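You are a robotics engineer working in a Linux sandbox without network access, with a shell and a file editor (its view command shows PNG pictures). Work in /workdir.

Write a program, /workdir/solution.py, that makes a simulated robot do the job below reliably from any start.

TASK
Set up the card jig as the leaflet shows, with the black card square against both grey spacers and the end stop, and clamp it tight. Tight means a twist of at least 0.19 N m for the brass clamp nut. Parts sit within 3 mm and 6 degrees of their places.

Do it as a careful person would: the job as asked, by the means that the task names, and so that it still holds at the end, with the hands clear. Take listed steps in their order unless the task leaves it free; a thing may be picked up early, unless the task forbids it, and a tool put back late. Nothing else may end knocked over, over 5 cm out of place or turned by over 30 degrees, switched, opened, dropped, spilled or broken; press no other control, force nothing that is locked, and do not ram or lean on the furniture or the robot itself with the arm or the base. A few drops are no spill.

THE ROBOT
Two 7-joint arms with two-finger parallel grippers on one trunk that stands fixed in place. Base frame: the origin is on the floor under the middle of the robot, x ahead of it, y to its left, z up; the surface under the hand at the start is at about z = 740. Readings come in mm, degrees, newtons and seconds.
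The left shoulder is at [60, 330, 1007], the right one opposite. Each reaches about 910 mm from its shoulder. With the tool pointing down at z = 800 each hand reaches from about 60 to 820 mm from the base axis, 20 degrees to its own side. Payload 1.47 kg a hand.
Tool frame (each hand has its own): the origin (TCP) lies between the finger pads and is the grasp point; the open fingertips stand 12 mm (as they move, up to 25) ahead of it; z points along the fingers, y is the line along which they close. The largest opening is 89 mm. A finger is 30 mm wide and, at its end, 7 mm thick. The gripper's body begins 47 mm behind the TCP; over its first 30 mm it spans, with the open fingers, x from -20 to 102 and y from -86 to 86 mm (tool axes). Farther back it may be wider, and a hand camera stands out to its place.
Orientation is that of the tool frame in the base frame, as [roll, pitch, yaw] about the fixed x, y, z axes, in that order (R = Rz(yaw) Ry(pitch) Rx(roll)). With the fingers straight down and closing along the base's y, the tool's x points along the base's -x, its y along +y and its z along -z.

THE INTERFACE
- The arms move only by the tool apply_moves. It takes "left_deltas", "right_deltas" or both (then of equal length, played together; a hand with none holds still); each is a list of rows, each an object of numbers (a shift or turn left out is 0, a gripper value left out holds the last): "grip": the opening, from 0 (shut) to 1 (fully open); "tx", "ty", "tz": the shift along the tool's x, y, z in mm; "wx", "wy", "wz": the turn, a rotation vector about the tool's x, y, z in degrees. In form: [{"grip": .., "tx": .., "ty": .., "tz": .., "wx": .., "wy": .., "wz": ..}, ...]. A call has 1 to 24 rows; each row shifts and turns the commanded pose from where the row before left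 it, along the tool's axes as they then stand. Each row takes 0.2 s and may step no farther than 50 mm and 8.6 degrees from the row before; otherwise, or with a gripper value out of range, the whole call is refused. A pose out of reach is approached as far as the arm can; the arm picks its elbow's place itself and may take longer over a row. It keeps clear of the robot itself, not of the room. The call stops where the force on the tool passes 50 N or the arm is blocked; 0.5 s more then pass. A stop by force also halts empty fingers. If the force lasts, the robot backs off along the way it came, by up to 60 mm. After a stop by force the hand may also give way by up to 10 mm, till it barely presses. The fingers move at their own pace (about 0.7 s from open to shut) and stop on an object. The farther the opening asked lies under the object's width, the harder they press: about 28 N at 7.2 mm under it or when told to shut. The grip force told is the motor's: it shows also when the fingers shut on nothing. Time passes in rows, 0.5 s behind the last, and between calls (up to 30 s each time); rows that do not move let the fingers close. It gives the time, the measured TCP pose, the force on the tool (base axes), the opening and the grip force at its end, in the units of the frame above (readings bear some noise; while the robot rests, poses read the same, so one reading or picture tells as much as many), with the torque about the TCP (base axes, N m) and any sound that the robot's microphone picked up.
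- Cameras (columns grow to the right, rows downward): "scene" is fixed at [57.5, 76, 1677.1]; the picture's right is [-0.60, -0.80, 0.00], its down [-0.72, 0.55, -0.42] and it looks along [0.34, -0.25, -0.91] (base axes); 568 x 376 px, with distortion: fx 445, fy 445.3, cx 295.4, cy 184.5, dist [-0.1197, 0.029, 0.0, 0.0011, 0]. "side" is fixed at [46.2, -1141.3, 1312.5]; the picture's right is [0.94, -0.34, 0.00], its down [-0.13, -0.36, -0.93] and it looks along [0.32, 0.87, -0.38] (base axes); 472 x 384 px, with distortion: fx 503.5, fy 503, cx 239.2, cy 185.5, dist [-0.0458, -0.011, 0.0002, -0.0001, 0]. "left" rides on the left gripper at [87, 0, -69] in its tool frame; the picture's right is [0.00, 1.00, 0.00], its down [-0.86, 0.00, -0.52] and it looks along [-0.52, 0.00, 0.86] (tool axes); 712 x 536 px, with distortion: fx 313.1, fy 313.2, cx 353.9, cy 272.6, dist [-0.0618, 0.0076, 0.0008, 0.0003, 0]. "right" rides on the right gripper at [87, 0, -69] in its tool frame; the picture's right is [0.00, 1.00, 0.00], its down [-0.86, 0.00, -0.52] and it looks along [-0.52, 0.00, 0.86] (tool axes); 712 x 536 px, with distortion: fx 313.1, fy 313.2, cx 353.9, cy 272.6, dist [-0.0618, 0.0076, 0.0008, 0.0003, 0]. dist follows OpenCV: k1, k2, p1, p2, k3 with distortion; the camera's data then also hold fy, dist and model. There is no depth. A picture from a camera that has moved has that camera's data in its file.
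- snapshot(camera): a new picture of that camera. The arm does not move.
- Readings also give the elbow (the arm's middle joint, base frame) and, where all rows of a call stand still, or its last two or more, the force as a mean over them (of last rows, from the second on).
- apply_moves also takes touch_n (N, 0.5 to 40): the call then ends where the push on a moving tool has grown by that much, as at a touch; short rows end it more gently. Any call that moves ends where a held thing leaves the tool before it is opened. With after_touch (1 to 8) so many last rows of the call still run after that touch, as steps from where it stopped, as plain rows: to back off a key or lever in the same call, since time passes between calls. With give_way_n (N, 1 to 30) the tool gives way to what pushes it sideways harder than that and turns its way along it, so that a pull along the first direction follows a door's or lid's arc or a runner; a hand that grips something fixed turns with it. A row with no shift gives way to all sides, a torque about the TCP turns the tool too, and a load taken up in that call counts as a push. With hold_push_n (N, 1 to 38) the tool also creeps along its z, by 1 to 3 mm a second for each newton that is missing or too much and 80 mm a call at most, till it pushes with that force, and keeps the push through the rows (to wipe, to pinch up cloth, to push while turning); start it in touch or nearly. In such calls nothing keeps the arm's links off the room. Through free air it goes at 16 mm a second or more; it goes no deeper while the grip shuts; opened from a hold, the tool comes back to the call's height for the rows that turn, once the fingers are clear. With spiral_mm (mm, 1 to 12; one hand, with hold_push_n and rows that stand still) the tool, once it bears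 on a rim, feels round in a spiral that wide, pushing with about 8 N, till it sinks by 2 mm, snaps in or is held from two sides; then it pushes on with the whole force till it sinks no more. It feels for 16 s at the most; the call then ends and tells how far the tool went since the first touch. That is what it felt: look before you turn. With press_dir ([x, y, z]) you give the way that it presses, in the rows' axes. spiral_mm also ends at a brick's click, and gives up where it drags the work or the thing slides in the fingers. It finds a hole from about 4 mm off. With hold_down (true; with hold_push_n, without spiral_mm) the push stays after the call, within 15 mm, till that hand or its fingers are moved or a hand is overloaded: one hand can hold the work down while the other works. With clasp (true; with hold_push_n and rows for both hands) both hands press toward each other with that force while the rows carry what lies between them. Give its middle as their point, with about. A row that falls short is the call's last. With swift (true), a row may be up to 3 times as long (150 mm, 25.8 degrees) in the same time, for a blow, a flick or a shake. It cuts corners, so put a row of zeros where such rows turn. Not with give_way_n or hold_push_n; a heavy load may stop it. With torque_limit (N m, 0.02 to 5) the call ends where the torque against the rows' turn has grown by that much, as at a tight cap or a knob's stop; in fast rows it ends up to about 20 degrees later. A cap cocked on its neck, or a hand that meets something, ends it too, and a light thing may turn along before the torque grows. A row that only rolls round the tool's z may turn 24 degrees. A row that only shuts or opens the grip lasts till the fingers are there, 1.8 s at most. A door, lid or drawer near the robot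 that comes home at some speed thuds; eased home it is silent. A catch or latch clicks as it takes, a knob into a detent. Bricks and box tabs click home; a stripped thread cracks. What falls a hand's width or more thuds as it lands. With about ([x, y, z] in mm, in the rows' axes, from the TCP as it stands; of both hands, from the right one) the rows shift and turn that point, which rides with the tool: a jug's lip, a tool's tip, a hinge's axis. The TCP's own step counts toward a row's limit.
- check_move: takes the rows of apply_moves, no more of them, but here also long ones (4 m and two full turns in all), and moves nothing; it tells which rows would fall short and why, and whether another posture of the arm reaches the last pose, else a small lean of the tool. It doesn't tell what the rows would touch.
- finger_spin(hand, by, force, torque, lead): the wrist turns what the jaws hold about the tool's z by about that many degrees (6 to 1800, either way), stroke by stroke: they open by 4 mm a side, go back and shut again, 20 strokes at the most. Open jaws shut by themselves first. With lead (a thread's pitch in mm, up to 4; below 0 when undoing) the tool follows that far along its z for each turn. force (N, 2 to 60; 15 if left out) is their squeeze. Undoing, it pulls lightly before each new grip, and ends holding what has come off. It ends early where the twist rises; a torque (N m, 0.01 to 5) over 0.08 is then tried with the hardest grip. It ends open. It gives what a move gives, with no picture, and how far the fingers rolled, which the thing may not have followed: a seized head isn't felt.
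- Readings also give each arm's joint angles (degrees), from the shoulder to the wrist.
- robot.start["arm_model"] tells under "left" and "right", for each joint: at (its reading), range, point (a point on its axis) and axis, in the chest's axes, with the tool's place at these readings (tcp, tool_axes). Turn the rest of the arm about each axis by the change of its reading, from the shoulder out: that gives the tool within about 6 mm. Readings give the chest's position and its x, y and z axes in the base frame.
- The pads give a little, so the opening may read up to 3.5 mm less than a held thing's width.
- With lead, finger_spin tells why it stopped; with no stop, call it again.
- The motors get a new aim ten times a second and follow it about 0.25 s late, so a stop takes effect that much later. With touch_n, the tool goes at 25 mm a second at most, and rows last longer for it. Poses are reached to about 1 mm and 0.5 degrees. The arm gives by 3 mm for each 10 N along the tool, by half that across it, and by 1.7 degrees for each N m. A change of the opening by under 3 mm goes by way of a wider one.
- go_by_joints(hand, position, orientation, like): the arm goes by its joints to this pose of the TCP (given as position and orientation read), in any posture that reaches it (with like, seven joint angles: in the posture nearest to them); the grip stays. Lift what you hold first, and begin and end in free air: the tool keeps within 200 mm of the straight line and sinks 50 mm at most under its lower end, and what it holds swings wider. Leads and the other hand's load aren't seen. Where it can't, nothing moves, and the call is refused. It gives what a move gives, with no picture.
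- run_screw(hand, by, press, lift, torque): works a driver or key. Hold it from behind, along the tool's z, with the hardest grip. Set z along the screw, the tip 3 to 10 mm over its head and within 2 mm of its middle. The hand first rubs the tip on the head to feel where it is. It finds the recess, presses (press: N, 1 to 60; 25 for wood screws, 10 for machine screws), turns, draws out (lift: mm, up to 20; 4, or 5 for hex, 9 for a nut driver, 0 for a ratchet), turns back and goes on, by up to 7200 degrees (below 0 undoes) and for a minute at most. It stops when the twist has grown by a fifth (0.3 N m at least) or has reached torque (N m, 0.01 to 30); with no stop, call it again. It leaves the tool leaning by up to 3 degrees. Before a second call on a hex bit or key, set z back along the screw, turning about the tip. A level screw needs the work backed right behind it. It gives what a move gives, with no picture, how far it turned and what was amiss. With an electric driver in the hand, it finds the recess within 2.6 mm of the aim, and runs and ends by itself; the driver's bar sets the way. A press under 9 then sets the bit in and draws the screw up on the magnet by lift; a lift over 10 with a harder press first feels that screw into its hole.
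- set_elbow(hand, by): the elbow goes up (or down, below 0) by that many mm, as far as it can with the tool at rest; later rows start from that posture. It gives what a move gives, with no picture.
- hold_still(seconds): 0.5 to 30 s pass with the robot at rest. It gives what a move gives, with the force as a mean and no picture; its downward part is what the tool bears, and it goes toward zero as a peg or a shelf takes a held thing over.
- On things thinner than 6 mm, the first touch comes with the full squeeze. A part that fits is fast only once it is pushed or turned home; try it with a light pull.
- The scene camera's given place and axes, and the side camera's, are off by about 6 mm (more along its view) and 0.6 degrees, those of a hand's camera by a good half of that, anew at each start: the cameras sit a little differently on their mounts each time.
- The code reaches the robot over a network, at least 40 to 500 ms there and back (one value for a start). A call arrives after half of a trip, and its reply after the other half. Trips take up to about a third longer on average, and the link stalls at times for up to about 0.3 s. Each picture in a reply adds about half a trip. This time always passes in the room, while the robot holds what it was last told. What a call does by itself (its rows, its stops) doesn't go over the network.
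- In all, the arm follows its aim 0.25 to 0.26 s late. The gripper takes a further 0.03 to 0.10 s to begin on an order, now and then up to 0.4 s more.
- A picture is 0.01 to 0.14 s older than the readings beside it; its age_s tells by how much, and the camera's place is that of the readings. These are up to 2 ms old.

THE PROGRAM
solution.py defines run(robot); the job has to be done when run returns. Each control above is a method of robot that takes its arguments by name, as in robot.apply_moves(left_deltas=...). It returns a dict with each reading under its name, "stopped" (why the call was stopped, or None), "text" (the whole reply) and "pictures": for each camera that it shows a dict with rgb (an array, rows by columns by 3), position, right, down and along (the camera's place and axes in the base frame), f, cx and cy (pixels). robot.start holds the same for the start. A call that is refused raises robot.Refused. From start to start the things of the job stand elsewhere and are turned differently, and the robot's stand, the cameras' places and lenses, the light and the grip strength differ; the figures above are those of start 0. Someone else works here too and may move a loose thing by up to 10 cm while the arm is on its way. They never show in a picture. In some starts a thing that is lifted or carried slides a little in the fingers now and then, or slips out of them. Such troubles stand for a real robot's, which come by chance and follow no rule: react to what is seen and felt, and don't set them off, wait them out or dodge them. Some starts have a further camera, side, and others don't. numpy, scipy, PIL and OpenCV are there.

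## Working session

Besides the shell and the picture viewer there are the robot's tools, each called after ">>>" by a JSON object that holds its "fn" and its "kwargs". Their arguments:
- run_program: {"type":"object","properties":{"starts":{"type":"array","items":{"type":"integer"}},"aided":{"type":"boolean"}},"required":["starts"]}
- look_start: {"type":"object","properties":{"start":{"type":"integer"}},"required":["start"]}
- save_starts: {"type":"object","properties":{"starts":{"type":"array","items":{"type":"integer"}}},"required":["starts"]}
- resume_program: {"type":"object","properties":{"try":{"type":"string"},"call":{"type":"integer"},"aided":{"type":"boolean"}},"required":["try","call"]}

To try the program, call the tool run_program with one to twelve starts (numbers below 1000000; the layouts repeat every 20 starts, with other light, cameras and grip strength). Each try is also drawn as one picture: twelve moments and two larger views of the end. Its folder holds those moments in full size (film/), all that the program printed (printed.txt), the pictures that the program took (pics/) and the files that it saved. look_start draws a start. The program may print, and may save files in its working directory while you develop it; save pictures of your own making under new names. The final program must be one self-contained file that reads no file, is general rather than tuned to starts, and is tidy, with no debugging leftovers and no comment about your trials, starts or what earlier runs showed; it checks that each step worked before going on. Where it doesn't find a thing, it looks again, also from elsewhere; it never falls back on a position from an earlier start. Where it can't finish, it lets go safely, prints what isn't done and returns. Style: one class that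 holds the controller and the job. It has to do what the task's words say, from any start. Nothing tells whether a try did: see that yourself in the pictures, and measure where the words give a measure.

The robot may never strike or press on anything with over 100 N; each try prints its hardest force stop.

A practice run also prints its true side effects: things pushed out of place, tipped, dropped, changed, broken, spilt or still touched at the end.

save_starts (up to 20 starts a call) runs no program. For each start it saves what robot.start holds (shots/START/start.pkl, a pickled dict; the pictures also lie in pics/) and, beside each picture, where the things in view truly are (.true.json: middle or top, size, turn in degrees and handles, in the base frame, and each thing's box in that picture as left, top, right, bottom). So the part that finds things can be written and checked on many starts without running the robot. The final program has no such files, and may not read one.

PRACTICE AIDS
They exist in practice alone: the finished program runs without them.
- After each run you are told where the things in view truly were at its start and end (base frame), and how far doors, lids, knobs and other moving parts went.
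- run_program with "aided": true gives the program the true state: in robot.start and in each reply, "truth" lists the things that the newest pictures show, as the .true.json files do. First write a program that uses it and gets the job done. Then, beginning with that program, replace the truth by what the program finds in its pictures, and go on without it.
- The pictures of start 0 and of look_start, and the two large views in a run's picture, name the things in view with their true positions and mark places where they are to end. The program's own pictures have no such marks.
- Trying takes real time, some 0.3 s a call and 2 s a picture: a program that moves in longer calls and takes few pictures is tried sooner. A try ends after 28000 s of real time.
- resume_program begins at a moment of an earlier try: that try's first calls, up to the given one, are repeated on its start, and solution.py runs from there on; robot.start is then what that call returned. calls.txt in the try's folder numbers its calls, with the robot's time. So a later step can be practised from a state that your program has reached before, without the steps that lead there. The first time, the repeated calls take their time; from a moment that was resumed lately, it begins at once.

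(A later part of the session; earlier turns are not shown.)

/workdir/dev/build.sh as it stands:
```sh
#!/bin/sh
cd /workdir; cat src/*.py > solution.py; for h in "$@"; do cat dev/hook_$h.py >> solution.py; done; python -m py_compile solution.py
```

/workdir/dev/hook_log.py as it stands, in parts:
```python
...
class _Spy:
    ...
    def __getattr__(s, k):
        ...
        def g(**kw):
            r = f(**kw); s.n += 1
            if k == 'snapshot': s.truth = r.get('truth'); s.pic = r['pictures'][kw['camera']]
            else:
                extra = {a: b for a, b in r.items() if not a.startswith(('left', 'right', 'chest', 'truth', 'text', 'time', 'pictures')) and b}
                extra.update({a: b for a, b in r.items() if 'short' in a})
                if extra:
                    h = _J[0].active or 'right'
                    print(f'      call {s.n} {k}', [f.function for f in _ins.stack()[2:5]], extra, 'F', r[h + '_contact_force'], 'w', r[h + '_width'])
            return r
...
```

>>> {"fn": "run_program", "kwargs": {"starts": [40], "aided": true}}

```text
start 40: the program ran to its end; ended at 561 s after 244 calls; force stops 0; side effects: none; picture: runs/008_start40/film.png
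truly, at the start (base frame, mm): riser block middle [359.0, -3.0, 754.0], turned -88.0 degrees; end stop middle [437.0, -280.0, 758.0], turned 176.0 degrees; grey spacer middle [549.0, 136.0, 748.0], turned 4.0 degrees; grey spacer middle [558.0, 82.0, 748.0], turned 3.0 degrees; metal card middle [463.0, -5.0, 760.0], turned -90.0 degrees; toe clamp middle [553.0, -277.0, 745.0], turned -69.0 degrees; brass clamp nut middle [322.0, -262.0, 755.0], turned 23.0 degrees; card jig leaflet middle [696.0, -155.0, 864.0], turned -90.0 degrees; cup stem middle [455.0, 145.0, 770.0], turned -90.0 degrees; guide bush middle [347.0, 185.0, 758.0], turned -90.0 degrees; hose fitting middle [455.0, 85.0, 765.0], turned -90.0 degrees; jig plate middle [423.0, -150.0, 771.0], turned -90.0 degrees; flange disc middle [365.0, 100.0, 752.0], turned -80.0 degrees; amber laser shield middle [872.0, -175.0, 1060.0], slid to 165.0 (shut 0.0, open 165.0); suction cup middle [347.0, 245.0, 759.0], turned -90.0 degrees; card jig board middle [415.0, -155.0, 751.0], turned -90.0 degrees
truly, at the end (base frame, mm): riser block middle [420.0, -143.0, 766.0], turned -90.0 degrees; end stop middle [473.0, -143.0, 770.0], turned 89.0 degrees; grey spacer middle [392.0, -101.0, 768.0], turned -73.0 degrees; grey spacer middle [448.0, -101.0, 768.0], turned 94.0 degrees; metal card middle [421.0, -142.0, 772.0], turned -91.0 degrees; toe clamp middle [420.0, -197.0, 770.0], turned -90.0 degrees; brass clamp nut middle [420.0, -193.0, 788.0], turned 47.0 degrees; steel flange nut middle [347.0, 305.0, 755.0], turned -90.0 degrees; steel flange nut middle [347.0, 365.0, 755.0], turned -90.0 degrees; suction cup middle [347.0, 245.0, 759.0], turned -90.0 degrees; flange stand middle [437.0, 288.0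, 787.0], turned -90.0 degrees; suction arm middle [412.0, 453.0, 761.0], turned 0.0 degrees; suction head board middle [415.0, 275.0, 755.0], turned -90.0 degrees; guide bush middle [347.0, 185.0, 758.0], turned -90.0 degrees; cup stem middle [455.0, 145.0, 770.0], turned -90.0 degrees; flange disc middle [365.0, 100.0, 752.0], turned -80.0 degrees
truly, parts that move: amber laser shield slides from 0 (shut) to 165 (open) mm: 165 at the start, 165 to 165 on the way, 165 at the end
.3  60. ] 1.00 moved [-0.7 -0.2  0.6  0.  -0.  -0. ] pic 45
[380 c218] < measure_hold -> True [   2.3   -0.2   21.9 -180.    -0.3  180. ] pic 45
      call 221 apply_moves ['move', 'shift', 'push_on_pins'] {'stopped': "stopped in row 12 (left hand): the force on the tool changed by as much as was asked; the commanded pose now lies on the row's line, as far along as the tool got", 'stopped in row 12 (left hand)': "the force on the tool changed by as much as was asked; the commanded pose now lies on the row's line, as far along as the tool got"} F [-1.0, -1.0, 0.8] w 24.0
[385 c221] < push_on_pins -> True [ -2.5 -43.2  34.5   0.    0.2  59.9]
[388 c223] < let_go -> [ -2.5 -43.2  34.5   0.    0.2  59.9]
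[388 c224]    fit place brass nut [ -2.5 -43.3  34.6  -0.    0.2  59.8] 0.90 moved [-0.1 -0.1  0.1 -0.   0.  -0. ] pic 46
[388 c224] < is_seated step brass nut [ -2.5 -43.3  34.6  -0.    0.2  59.8] -> True
The brass nut is in its place.
[396 c229]    fit square_card grey spacer [25.8 49.8  7.2  0.2 -0.1 89.8] 0.62 moved [-0.2 -0.2  0.  -0.  -0.  -0.1] pic 47
[396 c229]    fit square_card grey spacer [-30.   49.5   7.3   0.6  -0.6 -78.8] 0.82 moved [ 0.2  0.  -0.  -0.   0.   0.1] pic 47
[396 c229]    fit square_card end stop [ 50.    7.8  10.4  -0.2  -0.  -90.4] 0.78 moved [ 0.1  0.2 -0.   0.   0.   0.1] pic 47
[396 c229]    fit square_card black card [-1.8  8.8 12.4 -0.  -0.  -0.4] 0.96 moved [ 0.1 -0.2 -0.  -0.  -0.  -0. ] pic 47
[396 c229]    gaps (-0.26, -0.89, -0.11)
      call 234 finger_spin ['g', 'run', 'run'] {'fingers rolled': 1120.0, 'strokes': 7} F [0.8, -0.9, 1.0] w 37.0
      call 235 finger_spin ['g', 'run', 'run'] {'stopped': 'the twist at the wrist rose to the torque asked for', 'fingers rolled': 1063.0, 'strokes': 8} F [0.6, -0.5, -1.4] w 35.8
[546 c238] < tighten -> None (brass nut, [ -2.5 -42.6  27.7  -0.   -0.    0. ])
[556 c242]    fit square_card grey spacer [25.9 49.8  7.3  0.2 -0.1 89.7] 0.82 moved [-0.  -0.1  0.  -0.  -0.  -0.1] pic 49
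[556 c242]    fit square_card grey spacer [-29.7  49.9   7.2   0.6  -0.6 -77.6] 0.62 moved [-0.3  0.3 -0.   0.   0.   1.2] pic 49
[556 c242]    fit square_card end stop [ 50.    7.5  10.3  -0.2  -0.  -90.7] 0.78 moved [ 0.3 -0.  -0.   0.   0.  -0.3] pic 49
[556 c242]    fit square_card black card [-1.9  8.7 12.4  0.  -0.  -0.7] 0.96 moved [-0.2 -0.1  0.   0.  -0.  -0.3] pic 49
[556 c242]    gaps (-0.04, -0.64, 0.04)
The card is square and clamped tight.
[561 c244] end; real 988.90 cpu 107.44 pictures 50
```

View /workdir/runs/008_start40/film.png

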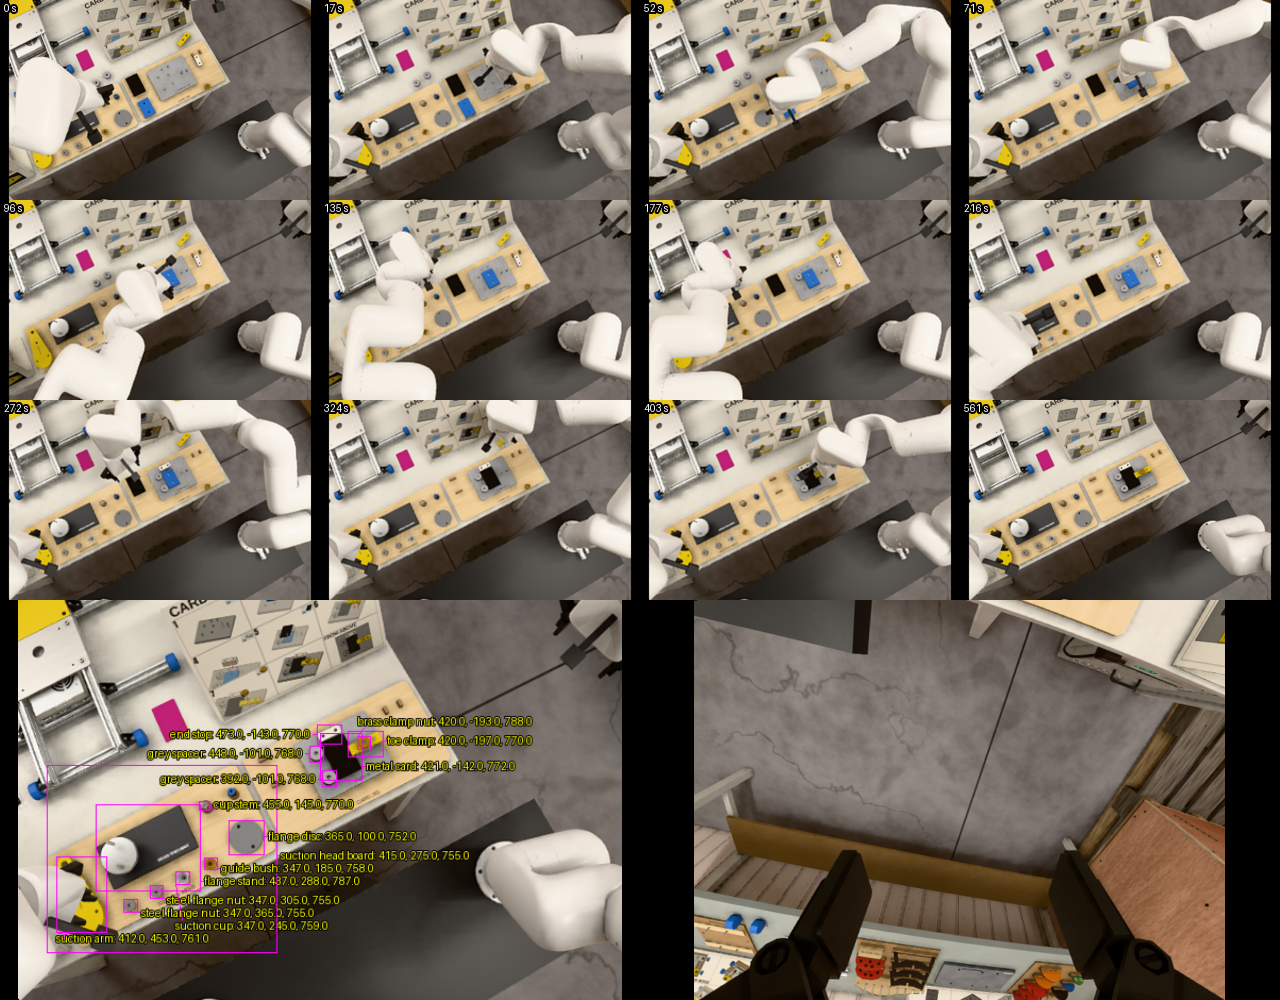

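```bash
cd /workdir; cat dev/o0 dev/o1; sed -i 's/extra = {a: b for a, b in r.items() if not a.startswith((/extra = {a: (b[:70] if isinstance(b, str) else b) for a, b in r.items() if not a.startswith(("stopped in", /' dev/hook_log.py; grep -v "^      call" runs/008_start40/printed.txt | cut -c1-260 | head -120
```

```text
20 leaflet [179.37   0.   -20.    -0.02  29.34   0.08] 0.92
  false 20 9 toe clamp [  3.82  15.43   0.74   0.95 355.02] [ 131.49 -123.67  -12.56]
  false 20 9 toe clamp [ 17.52  14.1  178.58   0.76 365.81] [ 138.87 -140.78  -11.8 ]
22 leaflet [167.33   0.   -20.    -0.01  28.89   0.04] 0.83
  false 22 0 toe clamp [  3.54  15.48   0.84   0.82 325.34] [ 118.21 -133.72  -13.29]
25 leaflet [188.5    0.   -20.     0.01  29.51  -0.03] 0.97
31 leaflet [174.99   0.   -20.    -0.01  27.81   0.02] 0.82
36 leaflet [175.14   0.   -20.     0.01  29.65  -0.03] 0.86
found 269 s/view 6.930265276432038
32 leaflet [157.33   0.   -20.    -0.05  29.74   0.17] 0.93
  false 32 9 toe clamp [ 20.45  89.94   3.98   0.7  377.05] [ 122.58 -155.24  -10.74]
24 leaflet [182.11   0.   -20.    -0.01  29.43   0.05] 0.91
  false 24 5 toe clamp [  2.85  15.25   0.53   0.88 300.75] [ 137.78 -106.8   -13.68]
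26 leaflet [166.97   0.   -20.     0.02  28.48  -0.09] 0.8
  false 26 5 toe clamp [  3.5   15.35   0.43   0.91 280.78] [115.57 -63.36 -12.91]
  false 26 5 end stop [  2.88  15.     0.75   0.99 268.52] [   0.35 -120.86   -1.06]
34 leaflet [160.82   0.   -20.    -0.06  29.78   0.23] 0.97
  false 34 5 toe clamp [  4.29  17.81   7.9    0.86 306.05] [ 104.73 -146.12  -12.63]
37 leaflet [179.97   0.   -20.    -0.12  29.45   0.47] 0.92
found 283 s/view 6.760649819374084
[22 c16]    calibrate ([-1.3 -1.4  4.3 -0.6  0.  -0. ], [-3.6 -2.5  0.2  0.   0.  -0.1], 0.99)
[22 c16]    leaflet [344.3  -2.7  69.1   0.   28.6  -0.1]
[22 c16] < scan -> () pic 4 ((k card, [ 40.6 146.   -0.1]), ( block, [-63.7 147.6  -6.1]), (spacer, [136.7 233.6 -12.8]))
[22 c16] < scan -> () pic 4 (( clamp, [ 131.2 -126.5  -15.5]), (d stop, [  14.1 -129.5   -1.6]), (k card, [ 40.6 146.   -0.1]), ( block, [-63.7 147.6  -6.1]), (spacer, [136.7 233.6 -12.8]))
[22 c16] < scan -> () pic 4 ((k card, [ 40.7 146.2  -0.5]), ( block, [-63.4 147.7  -6.3]), (d stop, [  14.5 -129.5   -1.4]), (spacer, [136.2 232.9 -12.4]), (ss nut, [-100.6 -111.6   -4.9]), ( clamp, [ 131.2 -126.5  -15.5]))
[42 c19] < scan -> ([-63.4 147.2  -5.8   0.   -0.    2. ]) pic 5 ((k card, [ 41.  145.6   0.1]), ( block, [-63.4 147.2  -5.8]), (d stop, [  14.5 -129.5   -1.4]), (spacer, [136.2 232.9 -12.4]), (ss nut, [-100.6 -111.6   -4.9]), ( clamp, [ 131.2 -126.5  -15.5]))
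[46 c22] < scan -> ([-63.7 147.4  -6.2  -0.   -0.    2. ]) pic 6 ((k card, [ 40.8 145.4  -0.1]), ( block, [-63.7 147.4  -6.2]), (d stop, [  14.5 -129.5   -1.4]), (spacer, [136.2 232.9 -12.4]), (ss nut, [-100.6 -111.6   -4.9]), ( clamp, [ 131.2 -126.5  -15.5]))
[46 c22] < inspect riser block [-63.4 147.7  -6.3] -> ([-63.5 147.4  -6.1   0.   -0.    2. ], (view, view))
[46 c22] < is_seated step riser block [-63.5 147.4  -6.1   0.   -0.    2. ] -> False
[46 c22] < plan riser block [-63.5 147.4  -6.1   0.   -0.    2. ] -> {part=riser block hand=right held=[  0.    0.   20.9 180.    0.  180. ] across=48.00 room=7 cost=0.34 target=[-2.5  7.5  6.   0.   0.   0. ]}
[51 c24]    fit take riser block [-63.5 147.5  -5.9   0.   -0.1   2. ] 1.00 moved [ 0.   0.1  0.   0.  -0.1 -0. ] pic 7
[58 c30] < take -> True held [  -1.     0.    20.2 -180.     0.1 -180. ] w 47.80
[63 c34]    fit measure_hold riser block [-2.   6.1 22.9  0.2 -0.3 -0.2] 1.00 moved [-0.1 -0.1 -0.1  0.2 -0.2 -0.1] pic 8
[63 c34] < measure_hold -> True [  -0.9   -0.1   20.3 -179.8    0.3 -179.9] pic 8
[71 c41] < push_on_pins -> True [-1.8  7.5  6.  -0.1 -0.3 -0.1]
[74 c43] < let_go -> [-1.8  7.5  6.  -0.1 -0.3 -0.1]
[74 c44]    fit place riser block [-1.9  7.5  5.9 -0.  -0.2  0.1] 0.99 moved [-0.1 -0.1 -0.1  0.1  0.1  0.1] pic 9
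[74 c44] < is_seated step riser block [-1.9  7.5  5.9 -0.  -0.2  0.1] -> True
The riser block is in its place.
[97 c61]    calibrate ([-3.3  1.3 -1.8 -0.2  0.3  0.1], [ 0.   0.1 -0.3  0.   0.   0.1], 1.00)
[97 c61] < scan -> () pic 14 ((k card, [ 40.9 145.9  -0.1]), (spacer, [137.2 233.6 -12.8]), (d stop, [  14.5 -129.5   -1.4]), (ss nut, [-100.6 -111.6   -4.9]), ( clamp, [ 131.2 -126.5  -15.5]))
[97 c61] < scan -> () pic 14 (( clamp, [ 131.5 -126.7  -15.6]), (d stop, [  14.  -129.3   -1.5]), (ss nut, [-100.7 -111.8   -6. ]), (k card, [ 40.9 145.9  -0.1]), (spacer, [137.2 233.6 -12.8]))
[97 c61] < scan -> () pic 14 ((k card, [ 40.8 146.1  -1. ]), ( clamp, [ 131.6 -125.8  -14.8]), (d stop, [  14.2 -129.3   -1.3]), (spacer, [136.6 233.2 -12.7]), (ss nut, [-100.7 -111.9   -5.3]))
[115 c64] < scan -> ([126.1 285.8 -12.2   0.   -0.    0.4], [135.8 231.9 -11.2   0.   -0.   -0.4]) pic 15 ((spacer, [126.1 285.8 -12.2]), (spacer, [135.8 231.9 -11.2]), (k card, [ 40.8 146.1  -1. ]), ( clamp, [ 131.6 -125.8  -14.8]), (d stop, [  14.2 -129.3   
[121 c67] < scan -> ([137.2 231.6 -16.5  -4.9  -2.   -0.7], [125.8 287.4 -15.1   2.3   4.5  -0.2]) pic 16 ((spacer, [137.2 231.6 -16.5]), (spacer, [125.8 287.4 -15.1]), (k card, [ 40.8 146.1  -1. ]), ( clamp, [ 131.6 -125.8  -14.8]), (d stop, [  14.2 -129.3   
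[121 c67] < inspect grey spacer [136.2 232.9 -12.4] -> ([136.  232.2 -12.    0.    0.   -0.4], (view, view))
[121 c67] < is_seated step grey spacer [136.  232.2 -12.    0.    0.   -0.4] -> False
[121 c67] < plan grey spacer [136.  232.2 -12.    0.    0.   -0.4] -> {part=grey spacer hand=left held=[ -0.    0.   22.7 180.    0.  180. ] across=29.00 room=7 cost=5.50 target=[25.5 49.3  8.   0.   0.  90. ]}
[135 c69]    fit take grey spacer [136.2 232.4 -12.    0.    0.   -1.1] 0.94 moved [ 0.1  0.1 -0.   0.  -0.  -0. ] pic 17
[140 c72] < take -> True held [   0.5    0.    22.7  180.    -0.2 -179.8] w 28.20
[145 c75]    fit measure_hold grey spacer [25.3 50.6 29.  -0.2 -1.3 89.9] 0.85 moved [ 0.6 -0.1 -1.   0.  -0.9  0. ] pic 18
[145 c75] < measure_hold -> True [  -0.2   -0.2   23.7 -180.     0.7 -179.8] pic 18
[153 c82] < push_on_pins -> True [25.8 49.1  6.9  0.2  0.1 89.9]
[156 c84] < let_go -> [25.8 49.1  6.9  0.2  0.1 89.9]
[156 c85]    fit place grey spacer [25.8 48.3  7.2  0.2 -0.  89.9] 0.68 moved [-0.8  0.  -0.8  0.  -0.1 -0. ] pic 19
[156 c85] < is_seated step grey spacer [25.8 48.3  7.2  0.2 -0.  89.9] -> True
The grey spacer is in its place.
[161 c88] < scan -> ([126.2 285.9 -11.5   0.   -0.    0.4]) pic 20 ((k card, [ 40.5 145.3   0. ]), (spacer, [126.2 285.9 -11.5]), ( clamp, [ 131.6 -125.8  -14.8]), (d stop, [  14.2 -129.3   -1.3]), (ss nut, [-100.7 -111.9   -5.3]))
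[166 c91] < scan -> ([127.5 284.8 -16.2  -6.   -1.6   3.6]) pic 21 ((spacer, [127.5 284.8 -16.2]), (k card, [ 40.5 145.3   0. ]), ( clamp, [ 131.6 -125.8  -14.8]), (d stop, [  14.2 -129.3   -1.3]), (ss nut, [-100.7 -111.9   -5.3]))
[166 c91] < inspect grey spacer [125.8 287.4 -15.1] -> ([126.4 286.  -12.    0.    0.   -0.1], (view, view))
[166 c91] < is_seated step grey spacer [126.4 286.  -12.    0.    0.   -0.1] -> False
[166 c91] < plan grey spacer [126.4 286.  -12.    0.    0.   -0.1] -> {part=grey spacer hand=left held=[ -0.    0.   22.7 180.    0.  180. ] across=29.00 room=7 cost=2.49 target=[-30.5  49.3   8.    0.    0.  -75. ]}
[177 c93]    fit take grey spacer [126.3 285.9 -12.1   0.    0.    0.1] 0.91 moved [-0.1 -0.  -0.   0.   0.   0. ] pic 22
[183 c98] < take -> True held [   0.5    0.    24.   180.    -0.2 -179.7] w 27.90
[194 c102]    fit measure_hold grey spacer [-31.6  49.6  28.6   0.1   3.3 -75.2] 0.52 moved [ 0.3 -0.4  0.   0.   3.  -0. ] pic 23
[194 c102]    fit measure_hold grey spacer [-31.2  48.7  27.3   0.1  -2.8 -75.3] 0.60 moved [ 0.9 -0.2 -1.5 -0.   8.9 -0. ] pic 23
[194 c102]    fit measure_hold grey spacer [-31.9  50.3  29.    0.1   6.  -75.2] 0.46 moved [-0.5 -0.5  0.2  0.  -6.3  0. ] pic 23
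[194 c102]    fit measure_hold grey spacer [-30.3  48.6  24.4   0.1   0.2 -75.3] 0.15 moved [ 1.6  0.6 -0.2 -0.  -0.1  0. ] pic 23
[194 c102]    fit measure_hold grey spacer [-31.5  48.9  28.    0.1   2.9 -75.2] 0.54 moved [-3.1 -0.4 -0.6  0.   2.6 -0. ] pic 23
[194 c102]    fit measure_hold grey spacer [-32.4  53.8  28.6   0.1   0.3 -75.3] 0.00 moved [ 0.  0.  0.  0. -0. -0.] pic 23
[194 c102]    fit measure_hold grey spacer [-30.8  48.2  26.    0.2 -12.2 -75.3] 0.40 moved [ 2.   0.1  1.   0.  -0.5 -0. ] pic 23
[194 c102]    fit measure_hold grey spacer [-30.8  47.4  24.1   0.1   8.8 -75.2] 0.48 moved [ 2.6 -0.1  0.1  0.  -3.5  0. ] pic 23
[194 c102]    fit measure_hold grey spacer [-30.8  46.1  27.3   0.2  -9.2 -75.3] 0.34 moved [-0.5 -0.5 -1.3  0.   2.5 -0. ] pic 23
[194 c102]    fit measure_hold grey spacer [-30.3  46.8  28.3   0.   15.  -75.2] 0.15 moved [-0.6  0.1 -0.5 -0.   2.7 -0. ] pic 23
[194 c102]    fit measure_hold grey spacer [-32.6  54.3  31.1   0.2 -13.1 -75.3] 0.24 moved [-0.  -0.1  2.5 -0.  -1.4 -0. ] pic 23
[194 c102]    fit measure_hold grey spacer [-32.4  52.7  29.5   0.   11.3 -75.2] 0.31 moved [ 0.9 -0.3  1.1  0.  -1.  -0. ] pic 23
[194 c102]    fit measure_hold grey spacer [-31.3  50.   20.6   0.1   0.3 -75.3] 0.00 moved [-0. -0.  0.  0. -0. -0.] pic 23
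[194 c102]    fit measure_hold grey spacer [-30.8  47.   25.7   0.1   2.5 -75.2] 0.53 moved [-1.  -0.2  1.   0.   2.2 -0. ] pic 23
[194 c102]    fit measure_hold grey spacer [-33.1  55.9  25.    0.1  -2.4 -75.3] 0.20 moved [-2.2 -0.2  0.3  0.  -2.7  0. ] pic 23
[194 c102]    fit measure_hold grey spacer [-31.8  50.6  21.1   0.2 -14.3 -75.3] 0.25 moved [-0.7 -0.3  0.6  0.  -2.6  0. ] pic 23
[194 c102]    fit measure_hold grey spacer [-30.4  48.6  20.3   0.   14.3 -75.2] 0.12 moved [ 1.5  0.5  0.  -0.   2.   0. ] pic 23
[194 c102]    fit measure_hold grey spacer [-30.3  45.9  24.6   0.1  -4.4 -75.3] 0.47 moved [ 0.1 -0.1 -0.  -0.   7.3 -0. ] pic 23
[194 c102]    fit measure_hold grey spacer [-30.9  47.8  25.4   0.1   6.5 -75.2] 0.63 moved [-1.9 -0.2  0.4  0.1 -5.8  0. ] pic 23
[194 c102]    fit measure_hold grey spacer [-32.4  53.5  24.6   0.2 -12.4 -75.3] 0.27 moved [ 0.3 -0.1 -0.1  0.  -0.7  0. ] pic 23
[194 c102]    fit measure_hold grey spacer [-32.2  54.4  24.8   0.   12.8 -75.2] 0.16 moved [-0.5  0.3  0.1 -0.   0.5 -0. ] pic 23
[194 c102]    fit measure_hold grey spacer [-30.   45.5  21.8   0.1   6.9 -75.2] 0.60 moved [ 0.7  0.1  1.2 -0.   6.6 -0. ] pic 23
[194 c102]    fit measure_hold grey spacer [-32.9  55.6  21.5   0.1   2.1 -75.2] 0.21 moved [-1.8 -0.1  0.8 -0.   1.8  0. ] pic 23
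[194 c102]    fit measure_hold grey spacer [-29.7  46.3  23.5   0.2 -12.7 -75.3] 0.28 moved [ 0.5  0.6  2.9  0.  -1.  -0. ] pic 23
[194 c102]    fit measure_hold grey spacer [-30.   45.4  21.3   0.1   9.1 -75.2] 0.56 moved [ 0.6  0.1  0.8  0.  -3.2  0. ] pic 23
[194 c102]    fit measure_hold grey spacer [-32.   54.7  21.3   0.1  -8.8 -75.3] 0.11 moved [-0.6  0.6  0.8 -0.   2.9 -0. ] pic 23
[194 c102]    fit measure_hold grey spacer [-32.8  55.5  20.4   0.1  11.1 -75.2] 0.16 moved [-1.6  0.  -0.6  0.  -1.2  0. ] pic 23
[194 c102] < measure_hold -> True [  -0.7   -0.2   25.3 -180.     2.9 -179.7] pic 23
[206 c110] < push_on_pins -> True [-29.7  48.8   5.9   0.6  -0.5 -75. ]
[209 c112] < let_go -> [-29.7  48.8   5.9   0.6  -0.5 -75. ]
[209 c113]    fit place grey spacer [-30.   49.7   7.3   0.6  -0.6 -75. ] 0.84 moved [-1.   0.  -0.7 -0.1 -0.1 -0. ] pic 24
[209 c113] < is_seated step grey spacer [-30.   49.7   7.3   0.6  -0.6 -75. ] -> True
The grey spacer is in its place.
[221 c119] < scan -> ([  14.5 -129.7   -1.4    0.     0.    -4.3]) pic 25 (( clamp, [ 131.  -126.5  -14.9]), (d stop, [  14.5 -129.7   -1.4]), (k card, [ 40.5 145.3   0. ]), (ss nut, [-100.7 -111.9   -5.3]))
[230 c122] < scan -> ([  14.7 -129.7   -1.3    0.     0.    -4.2]) pic 26 (( clamp, [ 131.5 -126.3  -15.4]), (d stop, [  14.7 -129.7   -1.3]), (k card, [ 40.5 145.3   0. ]), (ss nut, [-100.7 -111.9   -5.3]))
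[230 c122] < inspect end stop [  14.2 -129.3   -1.3] -> ([  14.7 -129.8   -1.9   -0.    -0.    -4.2], (view, view))
[230 c122] < is_seated step end stop [  14.7 -129.8   -1.9   -0.    -0.    -4.2] -> False
[230 c122] < plan end stop [  14.7 -129.8   -1.9   -0.    -0.    -4.2] -> {part=end stop hand=right held=[ -0.    0.   28.5 180.    0.  180. ] across=18.00 room=7 cost=14.00 target=[ 49.7   7.5  10.    0.    0.  -90. ]}
[239 c124]    fit take end stop [  14.6 -129.9   -1.9    0.    -0.    -4.1] 0.98 moved [-0.1 -0.   0.   0.  -0.   0. ] pic 27
[245 c128] < take -> True held [   0.1    0.    29.7 -180.     0.2 -180. ] w 18.00
[251 c132]    fit measure_hold end stop [ 48.3   6.2  34.    0.4   0.3 -90.2] 0.94 moved [-0.2 -0.1  0.6  0.1  0.3 -0.1] pic 28
[251 c132] < measure_hold -> True [   0.2   -0.1   29.2 -179.9   -0.1 -179.9] pic 28
[260 c139] < push_on_pins -> True [ 49.7   8.9  10.9  -0.3  -0.2 -90.1]
[262 c141] < let_go -> [ 49.7   8.9  10.9  -0.3  -0.2 -90.1]
[262 c142]    fit place end stop [ 49.6   8.5  10.5  -0.2  -0.  -90.2] 0.96 moved [ 0.4 -0.2  0.5  0.1  0.1 -0.2] pic 29
[262 c142] < is_seated step end stop [ 49.6   8.5  10.5  -0.2  -0.  -90.2] -> True
The end stop is in its place.
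[267 c145] < scan -> ([ 40.4 145.7   0.2  -0.2   0.    0. ]) pic 30 ((k card, [ 40.4 145.7   0.2]), ( clamp, [ 131.5 -126.3  -15.4]), (ss nut, [-100.7 -111.9   -5.3]))
[273 c148] < scan -> ([ 40.5 145.4   0.1  -0.   -0.1  -0.1]) pic 31 ((k card, [ 40.5 145.4   0.1]), ( clamp, [ 131.5 -126.3  -15.4]), (ss nut, [-100.7 -111.9   -5.3]))
[273 c148] < inspect black card [ 40.5 145.3   0. ] -> ([ 40.4 145.5   0.4  -0.   -0.   -0. ], (view, view))
[273 c148] < is_seated step black card [ 40.4 145.5   0.4  -0.   -0.   -0. ] -> False
[273 c148] < plan black card [ 40.4 145.5   0.4  -0.   -0.   -0. ] -> {part=black card hand=right held=[ -0.    0.   18.8 180.    0.  180. ] across=54.00 room=7 cost=110.61 target=[-3.5  2.5 17.4  0.   0.   0. ]}
[278 c150]    fit take black card [ 40.6 145.5   0.4  -0.    0.    0. ] 0.97 moved [ 0.1  0.  -0.  -0.   0.   0. ] pic 32
[284 c153] < take -> True held [   0.2    0.    17.9  180.    -0.1 -180. ] w 53.80
[289 c157]    fit measure_hold black card [-2.8  0.9 29.8 -0.1 -0.4 -0.1] 0.86 moved [-0.2 -0.   0.3  0.2 -0.2 -0.2] pic 33
[289 c157] < measure_hold -> True [   0.4   -0.    17.5 -179.8    0.1 -179.8] pic 33
[292 c159] < lay_card -> True [-2.8  3.1 16.7  0.1  0.1 -0. ]
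[295 c161] < let_go -> [-2.8  3.1 16.7  0.1  0.1 -0. ]
[295 c162]    fit place black card [-3.   2.2 12.5 -0.  -0.3  0.1] 0.96 moved [-0.3 -0.8  0.1 -0.1 -0.5  0.1] pic 34
[295 c162] < is_seated step black card [-3.   2.2 12.5 -0.  -0.3  0.1] -> True
The black card is in its place.
[297 c165]    fit square_card grey spacer [25.8 48.5  7.2  0.2 -0.  90. ] 0.71 moved [ 0.2 -0.   0.  -0.  -0.   0.1] pic 35
[297 c165]    fit square_card grey spacer [-29.9  49.5   7.3   0.6  -0.6 -76.9] 0.84 moved [ 0.3  0.  -0.  -0.  -0.  -1.9] pic 35
[297 c165]    fit square_card end stop [ 49.6   7.7  10.4  -0.2  -0.  -90.1] 0.83 moved [ 0.8 -0.  -0.   0.  -0.   0.1] pic 35
[297 c165]    fit square_card black card [-3.1  2.2 12.4 -0.  -0.4  0.1] 1.00 moved [-0.1 -0.  -0.   0.  -0.  -0. ] pic 35
[297 c165]    gaps (4.76, 5.78, 0.81)
[310 c173]    fit square_card grey spacer [25.7 50.   7.2  0.2 -0.1 89.9] 0.65 moved [ 1.5  0.2  0.  -0.  -0.  -0.1] pic 36
[310 c173]    fit square_card grey spacer [-30.1  49.7   7.3   0.6  -0.6 -78.9] 0.77 moved [-0.3 -0.2 -0.  -0.  -0.  -2. ] pic 36
[310 c173]    fit square_card end stop [ 49.8   8.   10.4  -0.2  -0.  -90.5] 0.78 moved [-0.3  0.3 -0.   0.   0.  -0.4] pic 36
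[310 c173]    fit square_card black card [-1.9  8.9 12.4 -0.  -0.  -0.4] 0.95 moved [ 0.1  0.9  0.  -0.  -0.  -0.4] pic 36
[310 c173]    gaps (-0.22, -0.94, -0.19)
[313 c176] < scan -> ([ 130.8 -126.2  -15.    -0.   -12.   -68.7]) pic 37 (( clamp, [ 130.8 -126.2  -15. ]), (ss nut, [-100.7 -111.9   -5.3]))
[318 c179] < scan -> ([ 130.8 -126.2  -14.8    0.   -12.   -68.8]) pic 38 (( clamp, [ 130.8 -126.2  -14.8]), (ss nut, [-100.7 -111.9   -5.3]))
[318 c179] < inspect toe clamp [ 131.5 -126.3  -15.4] -> ([ 130.8 -126.2  -15.     0.   -12.   -68.7], (view, view))
[318 c179] < is_seated step toe clamp [ 130.8 -126.2  -15.     0.   -12.   -68.7] -> False
[318 c179] < plan toe clamp [ 130.8 -126.2  -15.     0.   -12.   -68.7] -> {part=toe clamp hand=right held=[  0.    0.   27.5 180.    0.  180. ] across=22.00 room=7 cost=7.27 target=[ -2.5 -45.9  10.5   0.    0.  -90. ]}
```

```bash
cd /workdir; grep -v "^      call" runs/008_start40/printed.txt | cut -c1-220 | sed -n 121,142p; grep "^      call" runs/008_start40/printed.txt | cut -c1-150; sh dev/build.sh log
```

```text
[325 c182]    fit take toe clamp [ 130.9 -125.7  -15.4    0.   -12.   -68.6] 1.00 moved [-0.5  0.1  0.1  0.  -0.   0.1] pic 39
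[331 c187] < take -> True held [  -0.4    0.    27.1 -180.     0.   180. ] w 22.50
[336 c191]    fit measure_hold toe clamp [ -2.  -44.4  40.6   0.2  -0.7 -90.5] 0.90 moved [ 0.4 -0.1 -1.   0.  -0.3 -0.5] pic 40
[336 c191] < measure_hold -> True [  -0.8   -0.1   28.2 -180.     0.3 -179.5] pic 40
[344 c195] < push_on_pins -> True [ -1.6 -46.1  10.6  -0.1   0.  -90.1]
[346 c197] < let_go -> [ -1.6 -46.1  10.6  -0.1   0.  -90.1]
[346 c198]    fit place toe clamp [ -1.6 -45.7  10.6  -0.1  -0.1 -90. ] 0.88 moved [-0.4 -0.   0.1 -0.  -0.2  0.1] pic 41
[346 c198] < is_seated step toe clamp [ -1.6 -45.7  10.6  -0.1  -0.1 -90. ] -> True
The toe clamp is in its place.
[351 c201] < scan -> ([-100.1 -112.    -5.8    0.     0.     0.2]) pic 42 ((ss nut, [-100.1 -112.    -5.8]))
[355 c204] < scan -> ([-100.  -111.7   -5.5    0.     0.     0.3]) pic 43 ((ss nut, [-100.  -111.7   -5.5]))
[355 c204] < inspect brass nut [-100.7 -111.9   -5.3] -> ([-100.2 -111.7   -5.     0.     0.     1.7], (view, view))
[355 c204] < is_seated step brass nut [-100.2 -111.7   -5.     0.     0.     1.7] -> False
[355 c204] < plan brass nut [-100.2 -111.7   -5.     0.     0.     1.7] -> {part=brass nut hand=left held=[  0.    0.   22.9 180.    0.  180. ] across=24.00 room=7 cost=2.00 target=[ -2.5 -42.5  28.    0.    0.   60. ]}
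[367 c208]    fit take brass nut [-100.3 -111.6   -5.1    0.    -0.     1.8] 0.99 moved [-0.1  0.1  0.   0.  -0.  -0. ] pic 44
[376 c215] < take -> True held [   1.6    0.    22.5 -180.    -0.3  180. ] w 24.00
[380 c218]    fit measure_hold brass nut [ -1.2 -43.5  51.7   0.   -0.3  60. ] 1.00 moved [-0.7 -0.2  0.6  0.  -0.  -0. ] pic 45
[380 c218] < measure_hold -> True [   2.3   -0.2   21.9 -180.    -0.3  180. ] pic 45
[385 c221] < push_on_pins -> True [ -2.5 -43.2  34.5   0.    0.2  59.9]
[388 c223] < let_go -> [ -2.5 -43.2  34.5   0.    0.2  59.9]
[388 c224]    fit place brass nut [ -2.5 -43.3  34.6  -0.    0.2  59.8] 0.90 moved [-0.1 -0.1  0.1 -0.   0.  -0. ] pic 46
[388 c224] < is_seated step brass nut [ -2.5 -43.3  34.6  -0.    0.2  59.8] -> True
      call 41 apply_moves ['move', 'shift', 'push_on_pins'] {'stopped': "stopped in row 10 (right hand): the force on the tool changed by as much as w
      call 109 apply_moves ['move', 'shift', 'push_on_pins'] {'stopped': "stopped in row 7 (left hand): the force on the tool changed by as much as wa
      call 110 apply_moves ['push_on_pins', 'g', 'place'] {'stopped': 'stopped in row 2 (left hand): it sank and bears again, or is held from two side
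      call 139 apply_moves ['move', 'shift', 'push_on_pins'] {'stopped': "stopped in row 13 (right hand): the force on the tool changed by as much as 
      call 159 apply_moves ['move', 'shift', 'lay_card'] {'stopped': "stopped in row 6 (right hand): the force on the tool changed by as much as was a
      call 168 apply_moves ['move', 'shift', 'square_card'] {'stopped': "stopped in row 10 (right hand): the force on the tool changed by as much as w
      call 195 apply_moves ['move', 'shift', 'push_on_pins'] {'stopped': "stopped in row 18 (right hand): the force on the tool changed by as much as 
      call 221 apply_moves ['move', 'shift', 'push_on_pins'] {'stopped': "stopped in row 12 (left hand): the force on the tool changed by as much as w
      call 234 finger_spin ['g', 'run', 'run'] {'fingers rolled': 1120.0, 'strokes': 7} F [0.8, -0.9, 1.0] w 37.0
      call 235 finger_spin ['g', 'run', 'run'] {'stopped': 'the twist at the wrist rose to the torque asked for', 'fingers rolled': 1063.0, 'strokes':
```

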